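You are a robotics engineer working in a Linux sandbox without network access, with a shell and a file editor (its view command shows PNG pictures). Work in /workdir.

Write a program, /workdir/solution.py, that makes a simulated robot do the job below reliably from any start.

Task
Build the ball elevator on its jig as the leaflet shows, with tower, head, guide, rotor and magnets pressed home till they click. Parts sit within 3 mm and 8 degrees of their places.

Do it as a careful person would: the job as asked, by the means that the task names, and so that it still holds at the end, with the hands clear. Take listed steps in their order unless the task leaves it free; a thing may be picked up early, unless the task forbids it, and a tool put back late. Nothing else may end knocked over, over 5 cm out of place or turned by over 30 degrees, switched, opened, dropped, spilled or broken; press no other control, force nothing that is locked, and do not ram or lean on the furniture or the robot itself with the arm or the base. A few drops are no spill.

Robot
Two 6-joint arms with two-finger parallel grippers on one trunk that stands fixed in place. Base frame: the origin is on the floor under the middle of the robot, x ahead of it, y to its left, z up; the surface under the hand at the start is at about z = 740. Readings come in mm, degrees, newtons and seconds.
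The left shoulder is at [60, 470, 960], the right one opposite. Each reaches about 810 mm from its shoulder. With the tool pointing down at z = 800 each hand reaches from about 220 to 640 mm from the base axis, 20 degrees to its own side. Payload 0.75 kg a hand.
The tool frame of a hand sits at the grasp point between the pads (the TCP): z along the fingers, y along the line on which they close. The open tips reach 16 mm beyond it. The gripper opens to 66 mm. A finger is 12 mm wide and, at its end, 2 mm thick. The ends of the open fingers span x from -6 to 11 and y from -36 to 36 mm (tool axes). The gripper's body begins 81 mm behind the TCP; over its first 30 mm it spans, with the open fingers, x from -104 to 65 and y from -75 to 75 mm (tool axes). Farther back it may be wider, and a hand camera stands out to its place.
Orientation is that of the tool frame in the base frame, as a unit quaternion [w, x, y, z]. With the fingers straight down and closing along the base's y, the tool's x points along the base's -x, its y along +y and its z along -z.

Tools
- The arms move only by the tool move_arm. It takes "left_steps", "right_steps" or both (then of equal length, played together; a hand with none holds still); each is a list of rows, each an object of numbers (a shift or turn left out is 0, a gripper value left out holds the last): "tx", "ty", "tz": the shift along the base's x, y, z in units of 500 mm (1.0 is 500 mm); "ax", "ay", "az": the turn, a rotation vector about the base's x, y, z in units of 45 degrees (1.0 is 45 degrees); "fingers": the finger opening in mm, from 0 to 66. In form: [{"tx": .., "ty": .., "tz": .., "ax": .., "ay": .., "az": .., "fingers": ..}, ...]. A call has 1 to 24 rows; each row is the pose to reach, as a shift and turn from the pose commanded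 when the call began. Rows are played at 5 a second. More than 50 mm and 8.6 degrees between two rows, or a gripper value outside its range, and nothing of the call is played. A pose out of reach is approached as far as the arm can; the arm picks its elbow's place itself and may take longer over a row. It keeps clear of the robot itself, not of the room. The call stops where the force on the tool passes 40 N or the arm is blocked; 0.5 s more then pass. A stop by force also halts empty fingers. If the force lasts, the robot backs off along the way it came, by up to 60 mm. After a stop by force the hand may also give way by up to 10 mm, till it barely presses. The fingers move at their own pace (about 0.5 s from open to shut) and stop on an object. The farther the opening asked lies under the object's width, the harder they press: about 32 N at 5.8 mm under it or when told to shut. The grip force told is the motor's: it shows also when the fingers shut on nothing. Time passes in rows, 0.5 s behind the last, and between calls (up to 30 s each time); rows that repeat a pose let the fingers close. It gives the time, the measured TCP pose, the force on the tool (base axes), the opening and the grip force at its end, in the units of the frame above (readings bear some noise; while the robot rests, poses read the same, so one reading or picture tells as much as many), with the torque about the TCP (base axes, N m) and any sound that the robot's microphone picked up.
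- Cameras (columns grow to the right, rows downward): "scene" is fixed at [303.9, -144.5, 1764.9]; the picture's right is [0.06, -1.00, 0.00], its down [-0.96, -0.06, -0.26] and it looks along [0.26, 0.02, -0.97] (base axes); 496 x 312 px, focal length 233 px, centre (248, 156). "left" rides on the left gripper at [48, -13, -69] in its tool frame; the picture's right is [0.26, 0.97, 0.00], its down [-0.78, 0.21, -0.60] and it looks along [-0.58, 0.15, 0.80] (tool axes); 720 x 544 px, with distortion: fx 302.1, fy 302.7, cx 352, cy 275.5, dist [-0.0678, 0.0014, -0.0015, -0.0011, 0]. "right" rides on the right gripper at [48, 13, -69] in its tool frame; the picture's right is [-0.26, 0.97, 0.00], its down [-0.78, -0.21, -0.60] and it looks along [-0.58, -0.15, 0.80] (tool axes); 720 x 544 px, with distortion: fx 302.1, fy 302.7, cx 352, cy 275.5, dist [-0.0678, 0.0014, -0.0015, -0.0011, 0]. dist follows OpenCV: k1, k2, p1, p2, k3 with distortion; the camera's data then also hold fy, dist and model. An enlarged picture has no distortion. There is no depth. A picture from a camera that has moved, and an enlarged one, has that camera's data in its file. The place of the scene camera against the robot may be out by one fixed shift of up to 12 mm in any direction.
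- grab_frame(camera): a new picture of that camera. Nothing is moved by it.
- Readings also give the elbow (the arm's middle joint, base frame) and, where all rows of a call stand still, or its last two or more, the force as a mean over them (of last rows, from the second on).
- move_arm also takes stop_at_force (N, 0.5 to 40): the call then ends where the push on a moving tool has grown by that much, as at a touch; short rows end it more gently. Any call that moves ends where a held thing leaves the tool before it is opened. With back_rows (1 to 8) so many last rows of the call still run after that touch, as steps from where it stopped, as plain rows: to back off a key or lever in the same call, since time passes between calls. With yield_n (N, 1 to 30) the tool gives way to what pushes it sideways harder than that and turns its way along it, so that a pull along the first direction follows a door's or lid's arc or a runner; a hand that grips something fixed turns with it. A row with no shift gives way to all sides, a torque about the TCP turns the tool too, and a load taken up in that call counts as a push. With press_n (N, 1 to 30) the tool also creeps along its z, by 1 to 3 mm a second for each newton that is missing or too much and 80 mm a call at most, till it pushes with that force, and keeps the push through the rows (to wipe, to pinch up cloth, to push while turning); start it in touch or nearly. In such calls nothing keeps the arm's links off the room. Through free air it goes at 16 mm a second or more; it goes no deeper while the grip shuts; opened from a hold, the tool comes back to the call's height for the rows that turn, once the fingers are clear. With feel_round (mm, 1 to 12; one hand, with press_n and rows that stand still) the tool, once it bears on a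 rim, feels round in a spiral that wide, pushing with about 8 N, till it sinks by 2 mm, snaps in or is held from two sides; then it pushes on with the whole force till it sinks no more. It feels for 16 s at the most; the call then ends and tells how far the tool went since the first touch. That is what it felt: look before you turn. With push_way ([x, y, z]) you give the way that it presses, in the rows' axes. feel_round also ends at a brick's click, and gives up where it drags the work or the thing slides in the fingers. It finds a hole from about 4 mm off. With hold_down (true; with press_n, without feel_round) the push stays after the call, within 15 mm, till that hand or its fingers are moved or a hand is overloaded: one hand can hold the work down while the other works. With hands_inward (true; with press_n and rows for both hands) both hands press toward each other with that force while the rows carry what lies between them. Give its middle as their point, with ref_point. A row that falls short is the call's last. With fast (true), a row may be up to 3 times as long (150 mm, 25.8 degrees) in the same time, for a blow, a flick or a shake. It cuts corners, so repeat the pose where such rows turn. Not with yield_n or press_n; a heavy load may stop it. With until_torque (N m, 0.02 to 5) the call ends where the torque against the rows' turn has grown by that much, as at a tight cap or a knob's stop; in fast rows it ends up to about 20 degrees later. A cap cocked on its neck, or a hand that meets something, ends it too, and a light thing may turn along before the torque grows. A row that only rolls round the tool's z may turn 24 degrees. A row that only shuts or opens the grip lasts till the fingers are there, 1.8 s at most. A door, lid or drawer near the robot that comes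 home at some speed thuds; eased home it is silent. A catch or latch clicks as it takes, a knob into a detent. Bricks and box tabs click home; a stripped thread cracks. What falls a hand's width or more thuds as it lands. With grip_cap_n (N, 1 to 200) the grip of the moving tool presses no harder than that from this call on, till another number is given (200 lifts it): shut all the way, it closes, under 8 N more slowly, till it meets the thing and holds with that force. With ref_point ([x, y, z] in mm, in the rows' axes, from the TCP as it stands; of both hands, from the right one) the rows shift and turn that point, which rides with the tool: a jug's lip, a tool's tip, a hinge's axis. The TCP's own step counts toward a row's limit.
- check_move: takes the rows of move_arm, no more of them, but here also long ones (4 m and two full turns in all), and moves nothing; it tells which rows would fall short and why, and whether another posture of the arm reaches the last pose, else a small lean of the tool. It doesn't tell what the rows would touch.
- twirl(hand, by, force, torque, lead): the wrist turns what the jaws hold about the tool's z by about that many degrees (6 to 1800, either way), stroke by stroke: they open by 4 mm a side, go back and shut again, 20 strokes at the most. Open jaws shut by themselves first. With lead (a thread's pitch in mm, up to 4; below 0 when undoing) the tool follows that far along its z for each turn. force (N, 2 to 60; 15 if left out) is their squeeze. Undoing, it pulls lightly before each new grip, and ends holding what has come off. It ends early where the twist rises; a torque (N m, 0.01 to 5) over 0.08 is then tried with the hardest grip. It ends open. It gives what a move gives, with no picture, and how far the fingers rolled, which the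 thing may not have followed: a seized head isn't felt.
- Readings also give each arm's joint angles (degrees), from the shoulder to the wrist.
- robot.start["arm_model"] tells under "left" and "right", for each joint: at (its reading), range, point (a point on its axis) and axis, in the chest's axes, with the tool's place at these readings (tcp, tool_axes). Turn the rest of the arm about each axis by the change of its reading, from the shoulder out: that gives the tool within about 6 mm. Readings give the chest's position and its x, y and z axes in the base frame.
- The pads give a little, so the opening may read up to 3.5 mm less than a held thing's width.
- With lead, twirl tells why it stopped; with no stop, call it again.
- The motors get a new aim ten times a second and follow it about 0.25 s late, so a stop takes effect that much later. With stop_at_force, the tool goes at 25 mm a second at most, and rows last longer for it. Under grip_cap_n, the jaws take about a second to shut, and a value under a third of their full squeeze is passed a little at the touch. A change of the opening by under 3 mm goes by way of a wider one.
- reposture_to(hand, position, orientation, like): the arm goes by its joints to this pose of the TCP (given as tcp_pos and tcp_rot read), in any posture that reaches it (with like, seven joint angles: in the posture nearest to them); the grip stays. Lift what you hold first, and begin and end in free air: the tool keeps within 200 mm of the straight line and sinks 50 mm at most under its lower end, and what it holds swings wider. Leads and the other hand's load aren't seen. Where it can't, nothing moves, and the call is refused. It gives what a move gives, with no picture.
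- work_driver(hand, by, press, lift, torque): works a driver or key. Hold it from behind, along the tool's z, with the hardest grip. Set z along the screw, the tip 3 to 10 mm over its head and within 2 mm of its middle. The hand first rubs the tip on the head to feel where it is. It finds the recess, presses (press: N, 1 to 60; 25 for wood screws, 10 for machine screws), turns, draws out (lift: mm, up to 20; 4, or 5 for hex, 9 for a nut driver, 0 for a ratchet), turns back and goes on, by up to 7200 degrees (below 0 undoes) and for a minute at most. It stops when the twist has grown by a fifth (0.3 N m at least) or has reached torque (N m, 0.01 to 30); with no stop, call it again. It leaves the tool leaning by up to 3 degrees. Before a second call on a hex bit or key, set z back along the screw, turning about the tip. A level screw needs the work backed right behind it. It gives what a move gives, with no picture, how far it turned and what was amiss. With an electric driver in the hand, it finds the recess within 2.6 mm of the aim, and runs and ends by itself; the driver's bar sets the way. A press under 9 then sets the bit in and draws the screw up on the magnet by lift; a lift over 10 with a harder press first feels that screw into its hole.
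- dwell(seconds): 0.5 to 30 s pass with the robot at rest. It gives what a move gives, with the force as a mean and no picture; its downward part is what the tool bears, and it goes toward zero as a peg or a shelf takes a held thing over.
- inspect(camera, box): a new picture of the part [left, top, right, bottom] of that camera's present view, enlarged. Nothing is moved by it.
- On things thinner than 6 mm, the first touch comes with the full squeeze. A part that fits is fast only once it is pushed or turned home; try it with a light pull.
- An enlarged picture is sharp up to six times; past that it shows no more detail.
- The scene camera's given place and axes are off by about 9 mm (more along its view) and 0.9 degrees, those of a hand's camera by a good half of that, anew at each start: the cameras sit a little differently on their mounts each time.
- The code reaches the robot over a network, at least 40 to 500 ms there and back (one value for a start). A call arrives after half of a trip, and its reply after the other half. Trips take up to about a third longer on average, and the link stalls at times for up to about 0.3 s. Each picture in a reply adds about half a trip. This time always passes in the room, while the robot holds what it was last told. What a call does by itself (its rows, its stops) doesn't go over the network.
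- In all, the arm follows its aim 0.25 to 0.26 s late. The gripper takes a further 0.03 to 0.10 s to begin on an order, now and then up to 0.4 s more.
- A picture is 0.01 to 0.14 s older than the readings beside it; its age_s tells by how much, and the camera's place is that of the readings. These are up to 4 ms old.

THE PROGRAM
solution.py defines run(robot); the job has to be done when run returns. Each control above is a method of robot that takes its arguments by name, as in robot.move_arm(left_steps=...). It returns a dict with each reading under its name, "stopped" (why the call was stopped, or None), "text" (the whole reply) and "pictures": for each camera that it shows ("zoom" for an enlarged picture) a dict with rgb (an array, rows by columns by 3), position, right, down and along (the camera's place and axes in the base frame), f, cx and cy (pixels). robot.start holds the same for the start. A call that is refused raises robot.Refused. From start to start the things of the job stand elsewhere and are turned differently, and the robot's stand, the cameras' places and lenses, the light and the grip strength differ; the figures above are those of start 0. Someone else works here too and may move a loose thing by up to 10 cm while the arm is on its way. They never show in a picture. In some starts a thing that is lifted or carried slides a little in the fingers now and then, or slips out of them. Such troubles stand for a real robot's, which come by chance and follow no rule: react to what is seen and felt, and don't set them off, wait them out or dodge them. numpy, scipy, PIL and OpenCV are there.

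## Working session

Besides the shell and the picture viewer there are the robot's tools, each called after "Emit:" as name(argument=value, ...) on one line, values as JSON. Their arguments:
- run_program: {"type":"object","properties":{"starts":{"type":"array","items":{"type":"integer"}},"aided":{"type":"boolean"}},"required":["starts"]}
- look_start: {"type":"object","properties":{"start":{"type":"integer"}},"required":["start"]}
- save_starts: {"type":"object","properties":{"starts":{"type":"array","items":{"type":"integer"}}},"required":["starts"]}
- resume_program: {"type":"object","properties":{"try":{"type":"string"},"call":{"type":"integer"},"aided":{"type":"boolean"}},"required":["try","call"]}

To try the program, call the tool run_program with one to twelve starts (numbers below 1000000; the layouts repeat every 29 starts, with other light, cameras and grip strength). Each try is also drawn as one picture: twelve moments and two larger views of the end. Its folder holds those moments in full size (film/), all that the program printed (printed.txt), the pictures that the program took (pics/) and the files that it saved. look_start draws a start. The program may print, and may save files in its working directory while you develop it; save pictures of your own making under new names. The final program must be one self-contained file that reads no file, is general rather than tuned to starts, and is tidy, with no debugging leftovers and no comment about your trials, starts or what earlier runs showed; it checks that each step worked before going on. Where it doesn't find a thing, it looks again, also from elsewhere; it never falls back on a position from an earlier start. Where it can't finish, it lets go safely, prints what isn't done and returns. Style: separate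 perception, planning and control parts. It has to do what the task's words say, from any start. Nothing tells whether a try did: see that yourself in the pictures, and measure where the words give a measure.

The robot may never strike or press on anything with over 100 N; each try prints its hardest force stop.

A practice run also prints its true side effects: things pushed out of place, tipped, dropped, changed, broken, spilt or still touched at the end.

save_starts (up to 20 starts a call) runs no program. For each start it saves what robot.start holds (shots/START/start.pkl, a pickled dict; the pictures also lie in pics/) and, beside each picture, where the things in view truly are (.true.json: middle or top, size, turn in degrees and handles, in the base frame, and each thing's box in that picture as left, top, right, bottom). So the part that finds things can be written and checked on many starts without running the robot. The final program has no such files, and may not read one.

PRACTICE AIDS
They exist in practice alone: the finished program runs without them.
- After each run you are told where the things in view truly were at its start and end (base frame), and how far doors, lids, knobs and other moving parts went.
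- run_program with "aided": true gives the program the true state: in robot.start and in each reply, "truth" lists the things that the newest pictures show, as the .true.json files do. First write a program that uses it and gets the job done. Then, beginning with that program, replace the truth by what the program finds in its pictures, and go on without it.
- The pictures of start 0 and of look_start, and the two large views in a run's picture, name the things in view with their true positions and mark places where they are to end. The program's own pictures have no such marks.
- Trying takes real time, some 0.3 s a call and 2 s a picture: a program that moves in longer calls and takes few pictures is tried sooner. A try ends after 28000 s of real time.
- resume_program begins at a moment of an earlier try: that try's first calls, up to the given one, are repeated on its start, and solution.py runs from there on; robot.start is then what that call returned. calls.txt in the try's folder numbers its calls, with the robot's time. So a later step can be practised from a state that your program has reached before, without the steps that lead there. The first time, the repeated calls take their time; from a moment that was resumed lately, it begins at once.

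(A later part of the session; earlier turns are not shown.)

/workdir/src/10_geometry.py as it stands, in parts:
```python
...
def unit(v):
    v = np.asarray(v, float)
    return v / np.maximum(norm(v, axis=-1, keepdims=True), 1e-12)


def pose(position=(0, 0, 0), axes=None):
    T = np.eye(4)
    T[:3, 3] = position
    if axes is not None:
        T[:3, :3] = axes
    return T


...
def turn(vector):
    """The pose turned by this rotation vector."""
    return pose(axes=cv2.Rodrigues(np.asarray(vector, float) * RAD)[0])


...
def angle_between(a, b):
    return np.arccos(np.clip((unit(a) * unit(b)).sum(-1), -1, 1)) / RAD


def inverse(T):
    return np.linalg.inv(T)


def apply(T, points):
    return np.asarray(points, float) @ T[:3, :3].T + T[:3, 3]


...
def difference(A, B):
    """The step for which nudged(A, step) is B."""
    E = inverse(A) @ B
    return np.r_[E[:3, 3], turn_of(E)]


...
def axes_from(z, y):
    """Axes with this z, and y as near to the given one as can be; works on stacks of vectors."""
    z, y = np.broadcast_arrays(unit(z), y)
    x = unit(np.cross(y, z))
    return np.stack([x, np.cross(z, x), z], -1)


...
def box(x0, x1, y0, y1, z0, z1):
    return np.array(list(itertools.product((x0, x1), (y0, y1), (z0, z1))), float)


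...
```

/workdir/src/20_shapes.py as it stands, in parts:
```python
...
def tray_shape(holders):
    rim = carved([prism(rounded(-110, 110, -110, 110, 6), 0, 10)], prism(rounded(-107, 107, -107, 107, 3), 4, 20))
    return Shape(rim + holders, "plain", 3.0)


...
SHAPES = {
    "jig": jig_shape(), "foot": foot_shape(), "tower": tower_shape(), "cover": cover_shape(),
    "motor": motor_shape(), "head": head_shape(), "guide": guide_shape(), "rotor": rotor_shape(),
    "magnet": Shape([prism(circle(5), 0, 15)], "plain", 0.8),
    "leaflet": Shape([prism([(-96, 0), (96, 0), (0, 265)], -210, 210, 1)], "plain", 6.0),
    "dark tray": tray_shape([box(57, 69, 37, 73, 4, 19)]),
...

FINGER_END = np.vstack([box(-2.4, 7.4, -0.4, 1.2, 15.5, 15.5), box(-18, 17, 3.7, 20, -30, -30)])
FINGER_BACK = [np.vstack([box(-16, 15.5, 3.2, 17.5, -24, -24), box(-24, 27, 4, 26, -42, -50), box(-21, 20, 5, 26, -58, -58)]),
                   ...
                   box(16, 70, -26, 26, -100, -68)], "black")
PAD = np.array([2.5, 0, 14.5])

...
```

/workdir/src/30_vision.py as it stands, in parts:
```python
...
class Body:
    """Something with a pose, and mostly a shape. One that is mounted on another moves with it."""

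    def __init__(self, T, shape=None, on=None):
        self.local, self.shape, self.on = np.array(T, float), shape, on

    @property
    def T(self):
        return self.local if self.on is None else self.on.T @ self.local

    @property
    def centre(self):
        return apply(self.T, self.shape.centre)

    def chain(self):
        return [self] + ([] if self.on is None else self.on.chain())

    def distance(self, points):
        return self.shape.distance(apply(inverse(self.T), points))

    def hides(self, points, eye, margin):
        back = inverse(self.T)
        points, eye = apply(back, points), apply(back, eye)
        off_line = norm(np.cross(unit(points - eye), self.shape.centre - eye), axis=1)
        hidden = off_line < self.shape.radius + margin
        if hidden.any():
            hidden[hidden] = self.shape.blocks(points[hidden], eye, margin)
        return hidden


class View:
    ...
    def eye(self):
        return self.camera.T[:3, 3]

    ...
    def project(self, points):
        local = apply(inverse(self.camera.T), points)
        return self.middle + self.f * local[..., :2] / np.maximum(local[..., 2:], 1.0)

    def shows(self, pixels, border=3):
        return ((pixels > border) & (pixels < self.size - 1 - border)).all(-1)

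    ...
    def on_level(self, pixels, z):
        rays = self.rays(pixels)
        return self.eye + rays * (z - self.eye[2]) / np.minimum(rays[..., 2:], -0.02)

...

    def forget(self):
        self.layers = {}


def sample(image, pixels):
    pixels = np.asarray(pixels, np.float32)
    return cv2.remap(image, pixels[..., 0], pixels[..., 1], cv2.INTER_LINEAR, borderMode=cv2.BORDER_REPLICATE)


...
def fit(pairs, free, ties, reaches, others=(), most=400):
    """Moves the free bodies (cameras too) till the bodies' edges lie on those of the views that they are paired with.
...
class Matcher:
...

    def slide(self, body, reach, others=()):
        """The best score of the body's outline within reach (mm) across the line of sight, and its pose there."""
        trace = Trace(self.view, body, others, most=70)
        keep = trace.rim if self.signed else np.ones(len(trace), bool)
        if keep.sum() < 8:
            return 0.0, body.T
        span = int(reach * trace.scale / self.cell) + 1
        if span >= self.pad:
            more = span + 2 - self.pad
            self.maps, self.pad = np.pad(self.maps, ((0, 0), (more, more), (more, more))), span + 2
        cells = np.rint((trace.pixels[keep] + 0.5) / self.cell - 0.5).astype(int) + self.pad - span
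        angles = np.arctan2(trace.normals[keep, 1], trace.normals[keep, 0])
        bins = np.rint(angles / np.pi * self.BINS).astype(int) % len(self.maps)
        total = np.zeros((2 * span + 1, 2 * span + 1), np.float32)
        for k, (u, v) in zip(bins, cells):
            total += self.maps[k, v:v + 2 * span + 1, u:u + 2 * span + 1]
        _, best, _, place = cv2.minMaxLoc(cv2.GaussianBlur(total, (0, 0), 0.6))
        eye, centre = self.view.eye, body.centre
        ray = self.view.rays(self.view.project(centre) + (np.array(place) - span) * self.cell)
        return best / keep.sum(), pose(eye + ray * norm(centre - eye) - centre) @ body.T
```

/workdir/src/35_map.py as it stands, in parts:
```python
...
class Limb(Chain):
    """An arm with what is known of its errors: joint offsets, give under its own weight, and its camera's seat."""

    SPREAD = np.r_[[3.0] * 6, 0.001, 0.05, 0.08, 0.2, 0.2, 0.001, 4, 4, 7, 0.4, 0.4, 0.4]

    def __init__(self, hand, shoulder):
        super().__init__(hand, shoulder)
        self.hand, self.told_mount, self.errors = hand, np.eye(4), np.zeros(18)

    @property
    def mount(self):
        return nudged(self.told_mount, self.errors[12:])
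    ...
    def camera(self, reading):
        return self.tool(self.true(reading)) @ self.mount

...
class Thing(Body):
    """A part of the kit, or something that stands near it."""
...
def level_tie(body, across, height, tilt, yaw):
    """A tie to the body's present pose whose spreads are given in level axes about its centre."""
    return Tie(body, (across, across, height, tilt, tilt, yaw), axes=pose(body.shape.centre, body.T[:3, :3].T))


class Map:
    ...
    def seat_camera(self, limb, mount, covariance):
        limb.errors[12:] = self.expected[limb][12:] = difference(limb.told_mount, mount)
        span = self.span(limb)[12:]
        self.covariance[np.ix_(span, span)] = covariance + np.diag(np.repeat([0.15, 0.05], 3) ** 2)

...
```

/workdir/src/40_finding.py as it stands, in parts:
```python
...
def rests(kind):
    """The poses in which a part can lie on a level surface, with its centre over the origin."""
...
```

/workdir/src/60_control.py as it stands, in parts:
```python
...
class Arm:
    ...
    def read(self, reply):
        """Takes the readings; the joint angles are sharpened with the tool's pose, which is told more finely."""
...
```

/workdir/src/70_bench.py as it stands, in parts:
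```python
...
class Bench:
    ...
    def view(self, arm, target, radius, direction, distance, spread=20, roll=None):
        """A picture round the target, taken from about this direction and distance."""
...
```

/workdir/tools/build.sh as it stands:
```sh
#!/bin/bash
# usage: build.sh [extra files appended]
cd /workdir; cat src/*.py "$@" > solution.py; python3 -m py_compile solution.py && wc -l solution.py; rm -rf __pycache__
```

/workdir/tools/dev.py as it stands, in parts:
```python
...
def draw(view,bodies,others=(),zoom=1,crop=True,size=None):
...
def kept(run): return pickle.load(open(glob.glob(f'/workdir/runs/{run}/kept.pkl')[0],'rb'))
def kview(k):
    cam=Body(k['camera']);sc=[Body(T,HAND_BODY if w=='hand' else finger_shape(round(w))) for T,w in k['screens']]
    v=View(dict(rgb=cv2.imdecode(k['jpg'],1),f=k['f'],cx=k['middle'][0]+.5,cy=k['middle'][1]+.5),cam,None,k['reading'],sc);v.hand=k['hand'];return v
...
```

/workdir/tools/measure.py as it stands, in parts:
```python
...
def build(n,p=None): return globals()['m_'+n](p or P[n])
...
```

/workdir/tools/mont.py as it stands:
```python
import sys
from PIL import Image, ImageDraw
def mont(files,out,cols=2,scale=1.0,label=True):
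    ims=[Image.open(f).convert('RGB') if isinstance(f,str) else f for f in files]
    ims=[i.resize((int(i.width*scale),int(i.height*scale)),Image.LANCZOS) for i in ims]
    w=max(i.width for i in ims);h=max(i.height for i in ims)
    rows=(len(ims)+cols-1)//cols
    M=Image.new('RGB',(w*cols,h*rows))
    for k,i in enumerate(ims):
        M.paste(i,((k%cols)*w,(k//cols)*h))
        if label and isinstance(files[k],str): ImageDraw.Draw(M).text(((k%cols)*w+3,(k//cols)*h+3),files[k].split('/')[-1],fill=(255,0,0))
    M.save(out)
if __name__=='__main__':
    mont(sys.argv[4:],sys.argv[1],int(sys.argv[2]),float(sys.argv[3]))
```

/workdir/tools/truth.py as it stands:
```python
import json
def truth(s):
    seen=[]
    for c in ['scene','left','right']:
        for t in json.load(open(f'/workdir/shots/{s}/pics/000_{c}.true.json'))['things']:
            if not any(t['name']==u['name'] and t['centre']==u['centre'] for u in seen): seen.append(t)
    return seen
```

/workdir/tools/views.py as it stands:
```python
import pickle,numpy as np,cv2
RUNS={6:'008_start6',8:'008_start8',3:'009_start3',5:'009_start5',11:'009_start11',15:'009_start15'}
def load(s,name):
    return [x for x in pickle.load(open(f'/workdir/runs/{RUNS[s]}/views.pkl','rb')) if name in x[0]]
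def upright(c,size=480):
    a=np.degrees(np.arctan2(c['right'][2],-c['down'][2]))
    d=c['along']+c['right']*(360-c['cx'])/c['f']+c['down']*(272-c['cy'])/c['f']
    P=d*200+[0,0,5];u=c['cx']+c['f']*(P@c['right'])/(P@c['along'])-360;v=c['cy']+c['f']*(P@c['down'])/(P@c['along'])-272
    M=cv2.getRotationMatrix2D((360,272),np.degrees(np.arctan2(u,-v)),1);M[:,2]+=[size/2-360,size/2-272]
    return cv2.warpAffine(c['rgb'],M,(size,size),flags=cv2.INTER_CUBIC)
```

View /workdir/tmp/a.png

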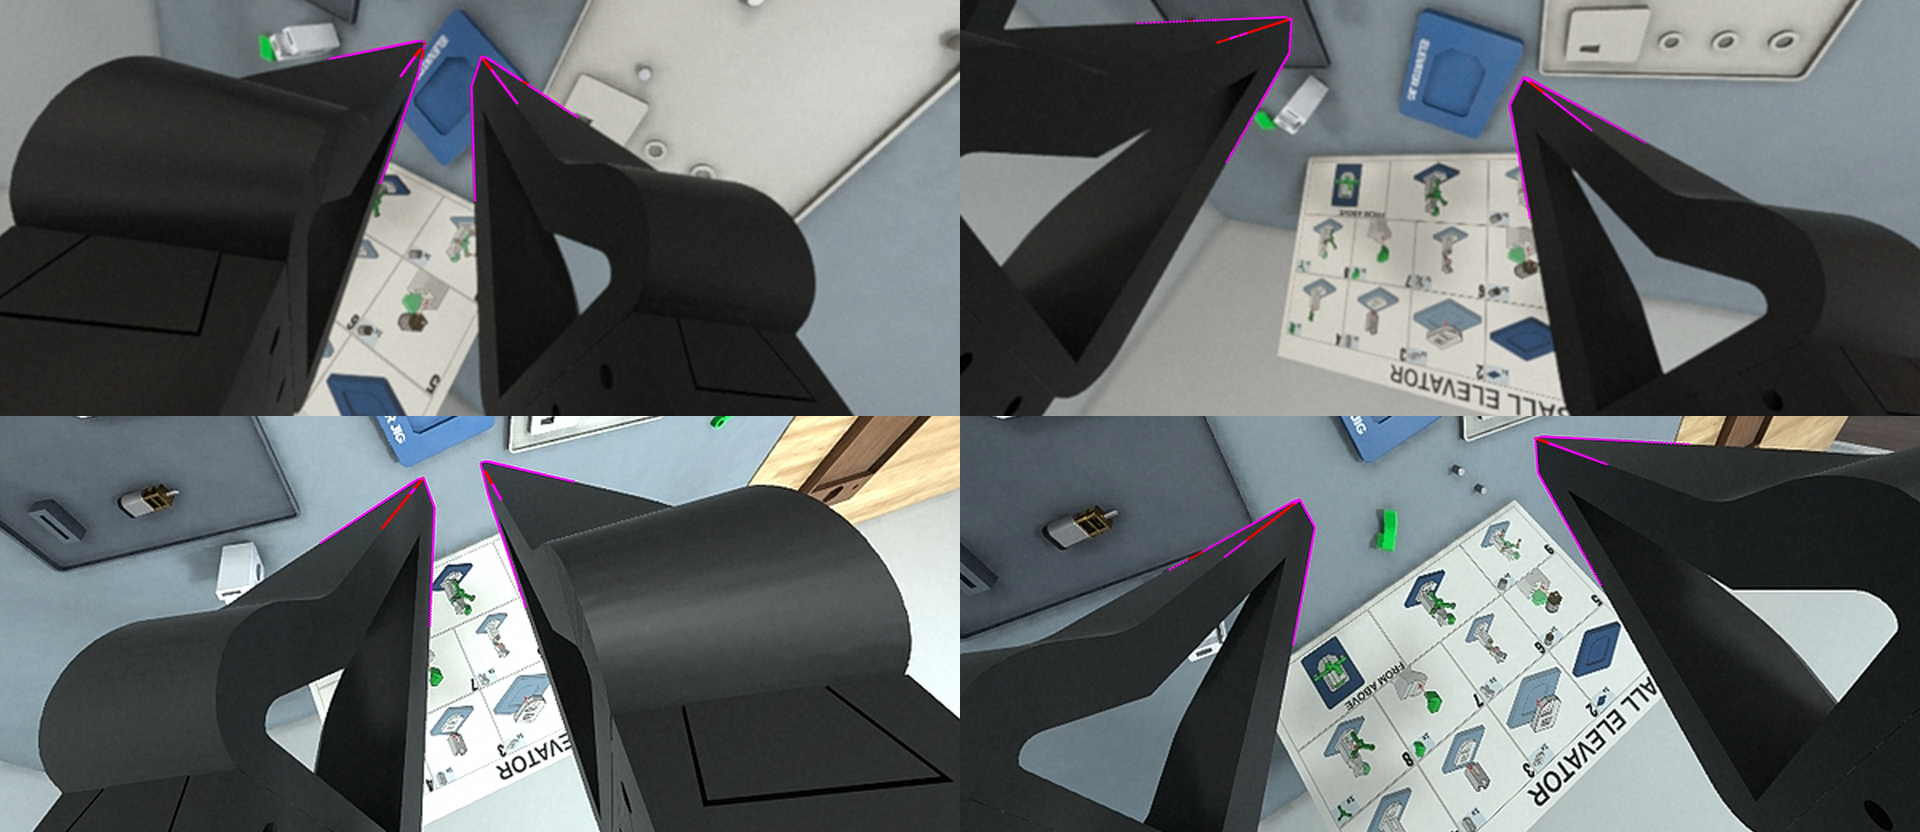

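```bash
cd /workdir && python3 - <<'EOF'
p='/workdir/src/20_shapes.py';s=open(p).read()
s=s.replace("box(-2.4, 7.4, -0.4, 1.2, 15.5, 15.5), box(-18, 17, 3.7, 20, -30, -30)","box(-1.23, 8.66, 0, 1.69, 15.26, 15.26), box(-17.58, 17.81, 4.59, 21.62, -30, -30)").replace("PAD = np.array([2.5, 0, 14.5])","PAD = np.array([3.7, 0, 13.5])")
open(p,'w').write(s)
p='/workdir/src/35_map.py';s=open(p).read()
s=s.replace("SPREAD = np.r_[[3.0] * 6, 0.001, 0.05, 0.08, 0.2, 0.2, 0.001, 4, 4, 7, 0.4, 0.4, 0.4]","USUAL = np.r_[np.zeros(7), 0.02, 0.02, 0.17, 0.16, np.zeros(7)]\n    SPREAD = np.array([1.5, 1.5, 1.5, 3, 3, 3, 0.001, 0.02, 0.03, 0.07, 0.07, 0.001, 4, 4, 7, 0.4, 0.4, 0.4])")
s=s.replace("hand, np.eye(4), np.zeros(18)","hand, np.eye(4), self.USUAL.copy()").replace("np.repeat([0.15, 0.05], 3) ** 2)","np.array([0.2, 0.2, 0.4, 0.06, 0.06, 0.1]) ** 2)")
open(p,'w').write(s)
EOF
cat > tmp/t.py <<'EOF'
exec(open('/workdir/tools/dev.py').read())
K=kept('016_start3')['kept']
mont([Image.fromarray(kview(k).rgb) for k in K if k['tag']!='jig'],'tmp/a.png',4,.66)
for k in SHAPES: print(k,[(round(float(angle_between(T[:3,2],Z))),round(float(apply(T,SHAPES[k].centre)[2]),1)) for T in rests(k)])
EOF
python3 tmp/t.py
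```

```text
jig [(0, 8.2)]
foot [(0, 6.3), (90, 45.0), (90, 29.0), (90, 29.0), (90, 45.0), (180, 6.3)]
tower [(0, 35.8), (90, 14.5), (90, 14.5), (90, 21.0), (90, 21.0), (90, 25.0), (90, 25.0), (90, 25.0), (180, 35.8)]
cover [(73, 2.7), (90, 13.0), (90, 4.7), (90, 13.0), (180, 17.0)]
motor [(0, 8.0), (72, 10.1), (72, 10.1), (83, 10.0), (83, 10.0), (90, 21.8), (90, 21.8), (97, 10.0), (97, 10.0), (108, 10.1), (108, 10.1), (180, 8.0)]
head [(0, 32.4), (78, 13.1), (86, 16.5), (86, 21.0), (96, 21.0), (180, 32.4)]
guide [(15, 8.0), (19, 9.0), (33, 10.6), (48, 12.8), (55, 7.2), (57, 14.1), (75, 20.5), (90, 7.0), (90, 15.2), (90, 20.6), (90, 17.2), (180, 10.7)]
rotor [(0, 11.3), (90, 26.0), (90, 44.0), (90, 26.0), (151, 10.9), (151, 19.5), (151, 10.9), (180, 11.3)]
magnet [(0, 7.5), (90, 5.0)]
leaflet [(0, 132.5)]
dark tray [(0, 9.5)]
white tray [(0, 6.5)]
```

View /workdir/tmp/a.png

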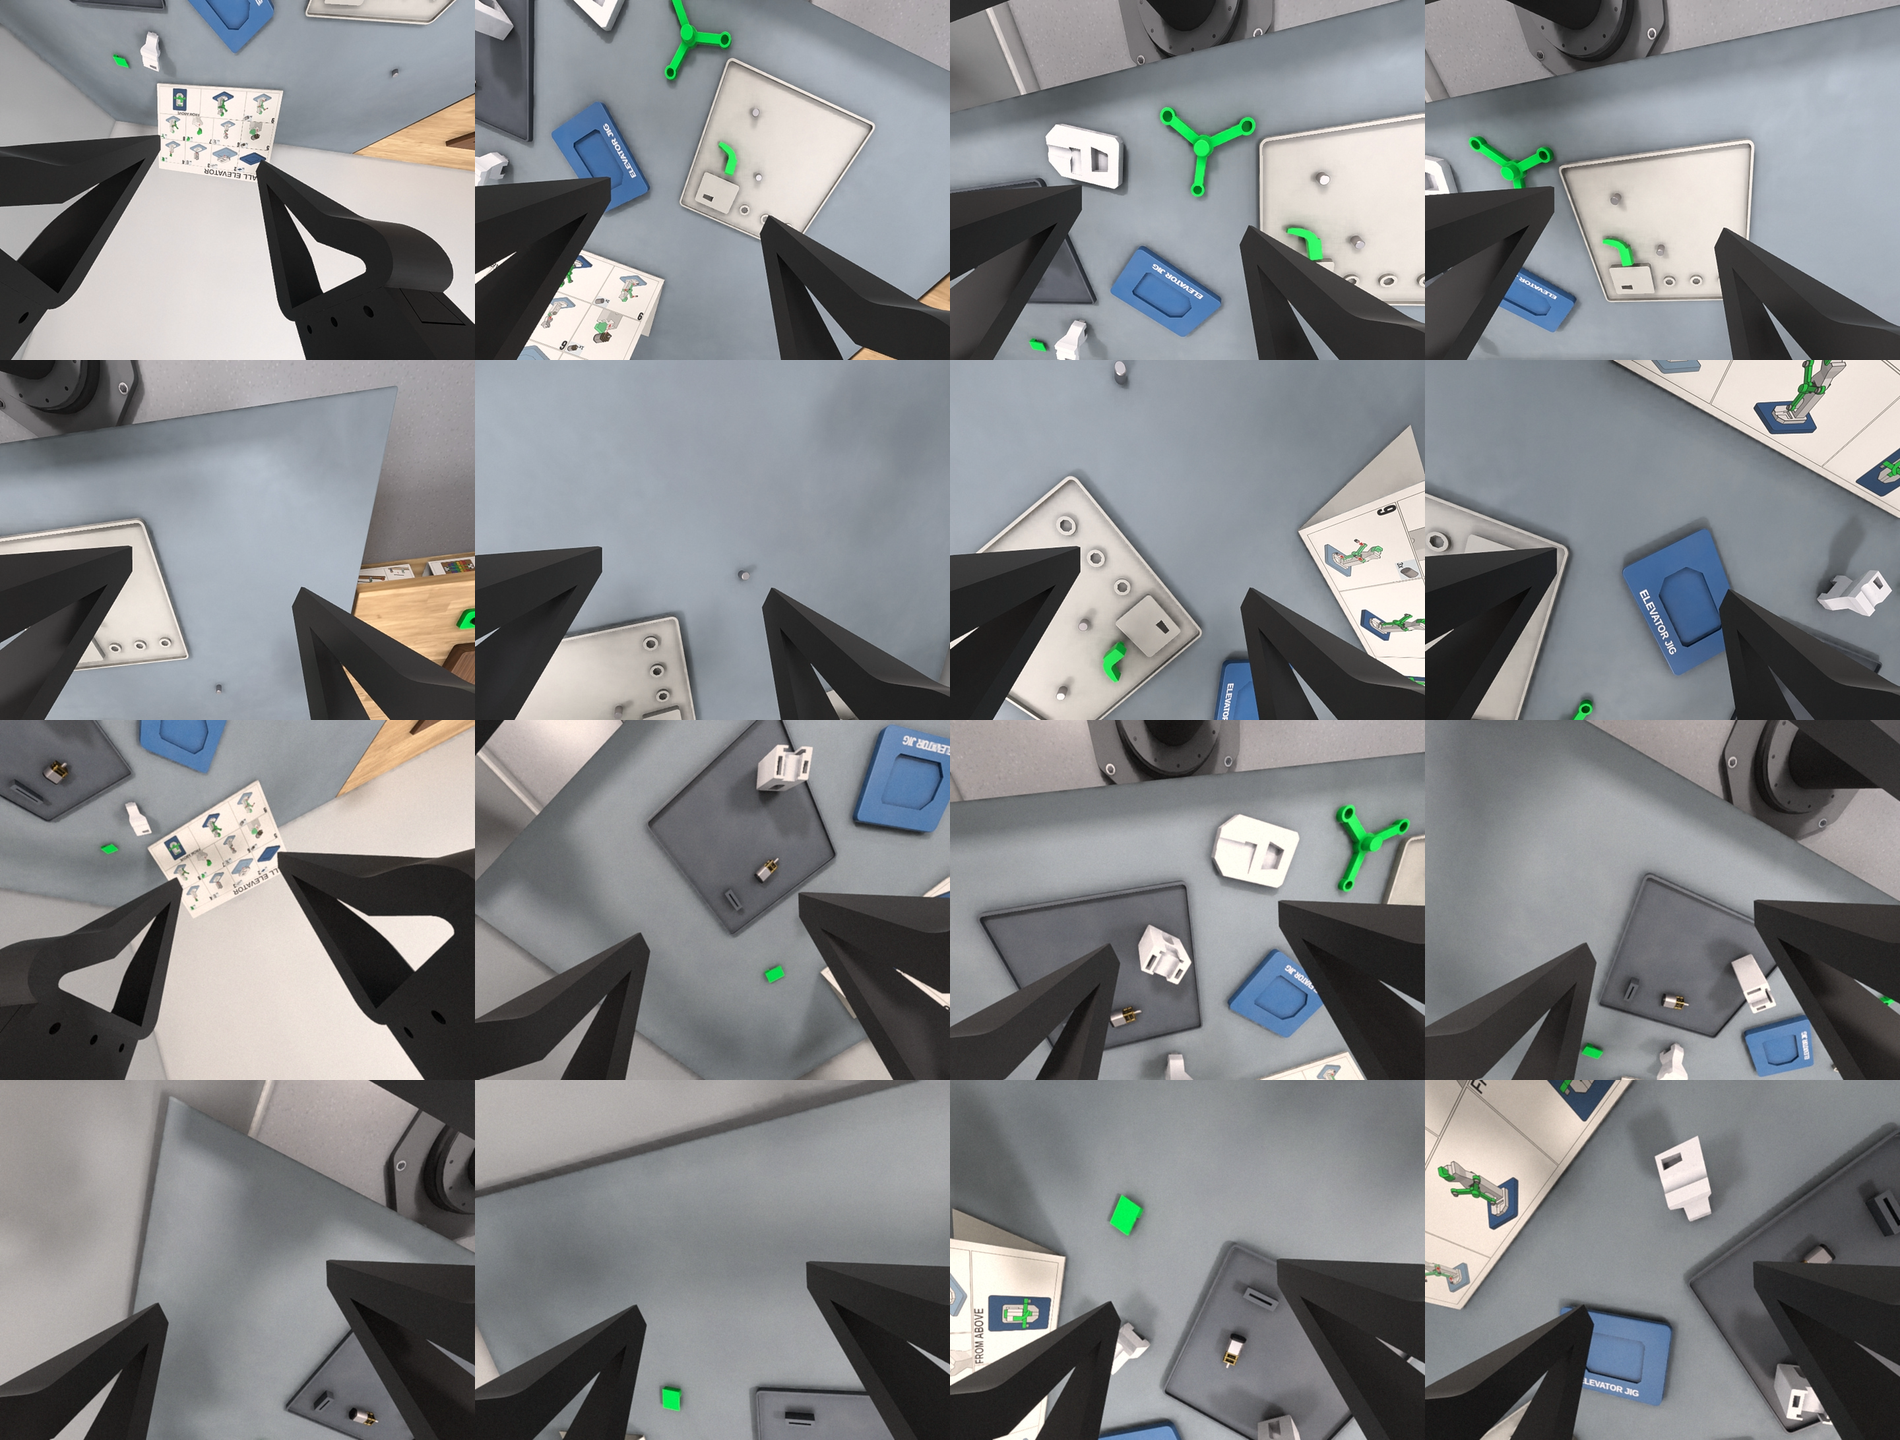

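```bash
cd /workdir && python3 - <<'EOF'
p='/workdir/src/30_vision.py';s=open(p).read()
s=s.replace('''    def forget(self):''','''    def cover(self, pieces, grow=0):
        """The pixels that these convex pieces (base frame) cover, and so many more round them."""
        mask = np.zeros(self.size[::-1], np.uint8)
        for piece in pieces:
            if ((piece - self.eye) @ self.camera.T[:3, 2]).max() > 5:
                hull = cv2.convexHull(np.int32(np.rint(np.clip(self.project(piece), -2e4, 2e4))))
                cv2.fillConvexPoly(mask, hull, 1)
        return cv2.dilate(mask, disc(grow)) > 0

    def forget(self):''',1)
s=s.replace('''def sample(image, pixels):''','''def disc(radius):
    return cv2.getStructuringElement(cv2.MORPH_ELLIPSE, (2 * round(radius) + 1,) * 2)


def sample(image, pixels):''',1)
s=s.replace('''    def chain(self):''','''    @property
    def pieces(self):
        T = self.T
        return [apply(T, piece) for piece in self.shape.pieces]

    def chain(self):''',1)
s=s.replace('''    def slide(self, body, reach, others=()):''','''    def scores(self, points, ways):
        """How well edges at these points (any stack of them), running these ways, agree with the picture."""
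        pixels = self.view.project(points)
        along = self.view.project(points + ways) - pixels
        bins = np.rint(np.arctan2(-along[..., 0], along[..., 1]) / np.pi * self.BINS).astype(int) % self.BINS
        seen = self.view.shows(pixels, self.cell)
        cells = ((pixels + 0.5) / self.cell * seen[..., None]).astype(int) + self.pad
        return self.maps[bins, cells[..., 1], cells[..., 0]] * seen

    def slide(self, body, reach, others=()):''',1)
open(p,'w').write(s)
EOF
cat > tmp/t.py <<'EOF'
exec(open('/workdir/tools/dev.py').read())
D=kept('016_start3');K=[k for k in D['kept'] if k['tag']!='jig']
V=[kview(k) for k in K]
f=lambda i,*p:print(i,V[i].on_level((np.reshape(p,(-1,2))-[475*(i%4),359*(i//4)])/.66,740)[:,:2].round().tolist())
f(12,168,1098,134,1310,470,1249);f(4,397,387,5,443,357,570);f(13,480,1195,900,1083);f(0,112,123,420,163)
for s in range(10): print(s,[(t['centre'],t['yaw'],t['size']) for t in kept(f'01[56]_start{s}')['truth'] if 'leaf' in t['name']],[t['centre'] for t in kept(f'01[56]_start{s}')['truth'] if 'magnet' in t['name']])
t=[t for t in D['truth'] if 'leaf' in t['name']][0];tj=[t for t in D['truth'] if 'jig' in t['name']][0]
W=D['jig']@inverse(pose([*tj['centre'][:2],740])@turn(Z*tj['yaw']))
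L=W@pose([*t['centre'][:2],740])@turn(Z*(t['yaw']+90))
ims=[]
for v in (V[0],V[8]):
    a,b=np.meshgrid(np.arange(240,-240,-.5),np.arange(300,-20,-.5));u=unit([96,0,265])
    P=apply(L,np.stack([-96+b*u[0],a,b*u[2]],-1));ims.append(Image.fromarray(sample(v.rgb,v.project(P))))
for i,n,k in((1,'rotor parts','white tray'),(9,'elevator parts','dark tray')):
    t=[t for t in D['truth'] if n in t['name']][0];b=Thing(k,W@pose([*t['centre'][:2],740])@turn(Z*t['yaw']));ims.append(draw(V[i],[b],zoom=2,size=640))
mont(ims,'tmp/a.png',2,1)
EOF
python3 tmp/t.py
```

```text
12 [[247.0, -632.0], [488.0, -627.0], [240.0, -303.0]]
4 [[236.0, 623.0], [239.0, 258.0], [414.0, 622.0]]
13 [[910.0, -623.0], [421.0, -630.0]]
0 [[1079.0, -686.0], [1020.0, 935.0]]
0 [([827.0, -137.0, 873.0], -74.0, [420.0, 193.0, 265.0])] [[582.0, 15.0, 747.0], [660.0, 130.0, 747.0], [458.0, 316.0, 747.0]]
1 [([792.0, -70.0, 873.0], -81.0, [420.0, 193.0, 265.0])] [[377.0, 173.0, 751.0], [363.0, 278.0, 751.0], [451.0, 139.0, 751.0]]
2 [([776.0, -82.0, 873.0], -77.0, [420.0, 193.0, 265.0])] [[298.0, -34.0, 747.0], [555.0, 1.0, 747.0], [593.0, 36.0, 747.0]]
3 [([821.0, -30.0, 873.0], -86.0, [420.0, 193.0, 265.0])] [[439.0, 254.0, 751.0], [363.0, 209.0, 751.0], [624.0, 403.0, 747.0]]
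4 [([803.0, 19.0, 873.0], -87.0, [420.0, 193.0, 265.0])] [[589.0, 136.0, 747.0], [436.0, 53.0, 747.0], [566.0, 70.0, 747.0]]
5 [([754.0, -60.0, 873.0], -94.0, [420.0, 193.0, 265.0])] [[520.0, 500.0, 747.0], [591.0, 193.0, 747.0], [554.0, 422.0, 747.0]]
6 [([829.0, -47.0, 873.0], -87.0, [420.0, 193.0, 265.0])] [[417.0, 186.0, 751.0], [469.0, 234.0, 751.0], [535.0, 292.0, 751.0]]
7 [([820.0, -159.0, 873.0], -85.0, [420.0, 193.0, 265.0])] [[581.0, 56.0, 747.0], [566.0, 381.0, 747.0], [284.0, 65.0, 747.0]]
8 [([793.0, -137.0, 873.0], -84.0, [420.0, 193.0, 265.0])] [[424.0, 123.0, 751.0], [574.0, 27.0, 747.0], [353.0, 290.0, 751.0]]
9 [([784.0, -32.0, 873.0], -99.0, [420.0, 193.0, 265.0])] [[550.0, 150.0, 747.0], [411.0, 102.0, 745.0], [366.0, -8.0, 747.0]]
```

View /workdir/tmp/a.png

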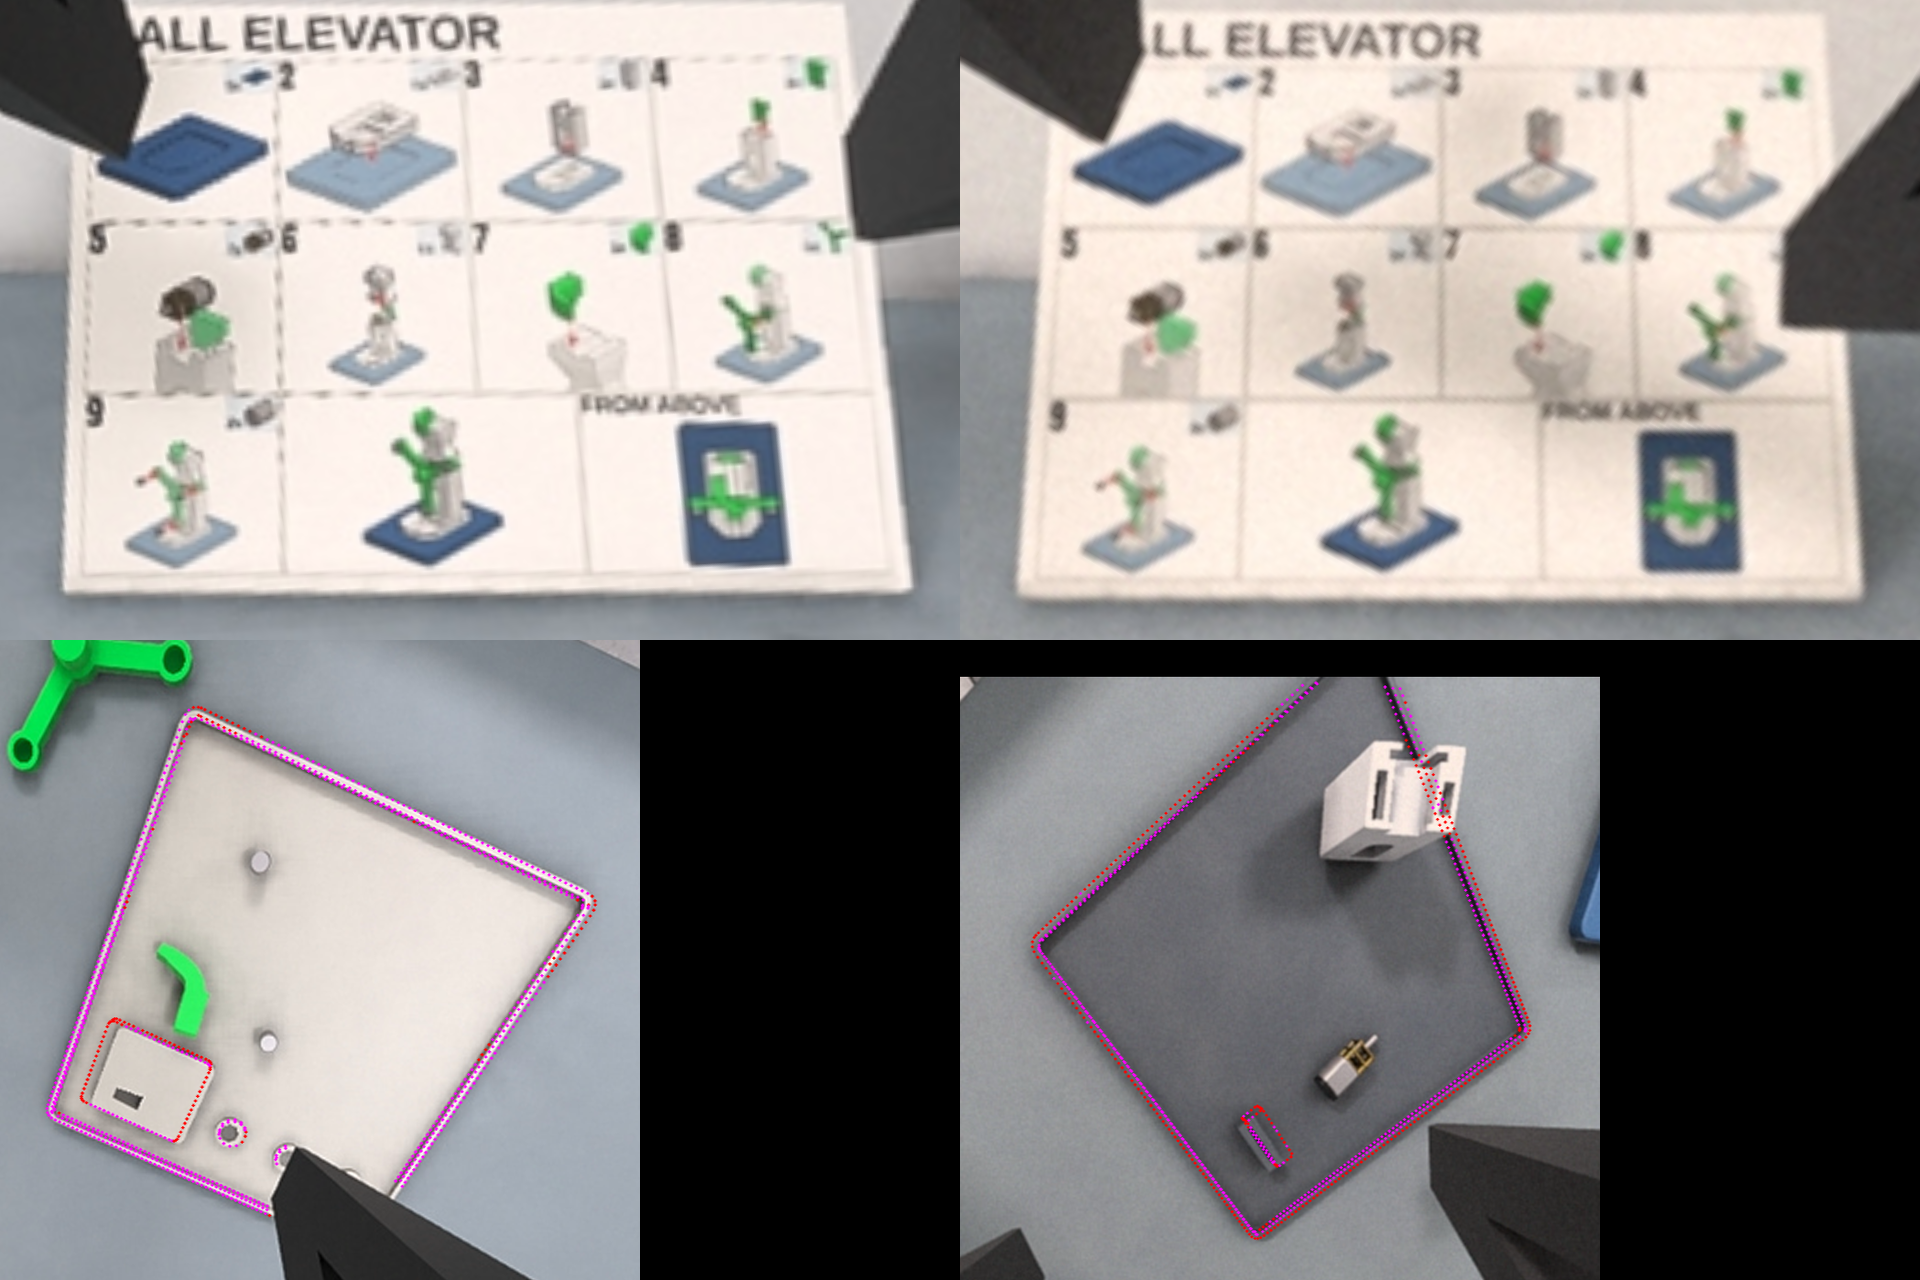

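```bash
cd /workdir && cat > tmp/t.py <<'EOF'
exec(open('/workdir/tools/dev.py').read())
import warnings;warnings.simplefilter('ignore')
def ortho(V,P):
    L=[]
    for v in V:
        px=v.project(P);im=sample(v.rgb,px).astype(np.float32);m=sample(np.uint8(v.cover(v.screens[0].pieces,8)),px)
        im[~v.shows(px)|(m>0)]=np.nan;L.append(im)
    return np.uint8(np.nan_to_num(np.nanmedian(L,0)))
ims=[]
for s in range(10):
    D=kept(f'01[56]_start{s}');V=[kview(k) for k in D['kept'] if k['tag']!='jig']
    y,x=np.meshgrid(np.arange(800,-800,-4),np.arange(1150,100,-4));im=ortho(V,np.stack([x,y,0*x+740],-1))
    for yy in(600,-600): im[::4,(800-yy)//4]=(255,0,0)
    im[(1150-200)//4,::4]=(255,0,0);ims.append(Image.fromarray(im))
mont(ims,'tmp/a.png',4,1)
ims=[]
for s in (3,6):
  D=kept(f'01[56]_start{s}');V=[kview(k) for k in D['kept'] if k['tag'] in('over','survey')];tj=[t for t in D['truth'] if 'jig' in t['name']][0]
  W=D['jig']@inverse(pose([*tj['centre'][:2],740])@turn(Z*tj['yaw']))
  for n,k,z in(('rotor parts','white tray',13),('elevator parts','dark tray',19)):
    t=[t for t in D['truth'] if n in t['name']][0];T=W@pose([*t['centre'][:2],740])@turn(Z*t['yaw']);b=Thing(k,pose([*T[:2,3],740],axes_from(Z,T[:3,1])));b.shape=tray_shape([])
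    T0=b.T;fit([(v,b) for v in V],[b],[level_tie(b,20,.1,.1,5)],[6,4,3,2,1.5]);print(difference(T0,b.T))
    x,y=np.meshgrid(np.arange(-120,120,.3),np.arange(120,20,-.3));im=ortho(V,apply(b.T,np.stack([x,y,np.where((x>15)&(x<100)&(y<100),z,9)],-1)))
    for g in range(-100,120,20): im[::6,int((g+120)/.3)]=(255,0,0)
    for g in range(40,120,20): im[int((120-g)/.3),::6]=(255,0,0)
    ims.append(Image.fromarray(im))
mont(ims,'tmp/b.png',2,1)
EOF
python3 tmp/t.py
```

```text
[ 0.68  0.4   0.2   0.3  -0.03  0.38]
[-0.5  -1.44 -0.61 -0.33 -0.29  0.04]
[-0.34 -0.75 -0.32 -0.25  0.21  0.  ]
[ 0.29 -0.34  0.22  0.01 -0.09  0.41]
```

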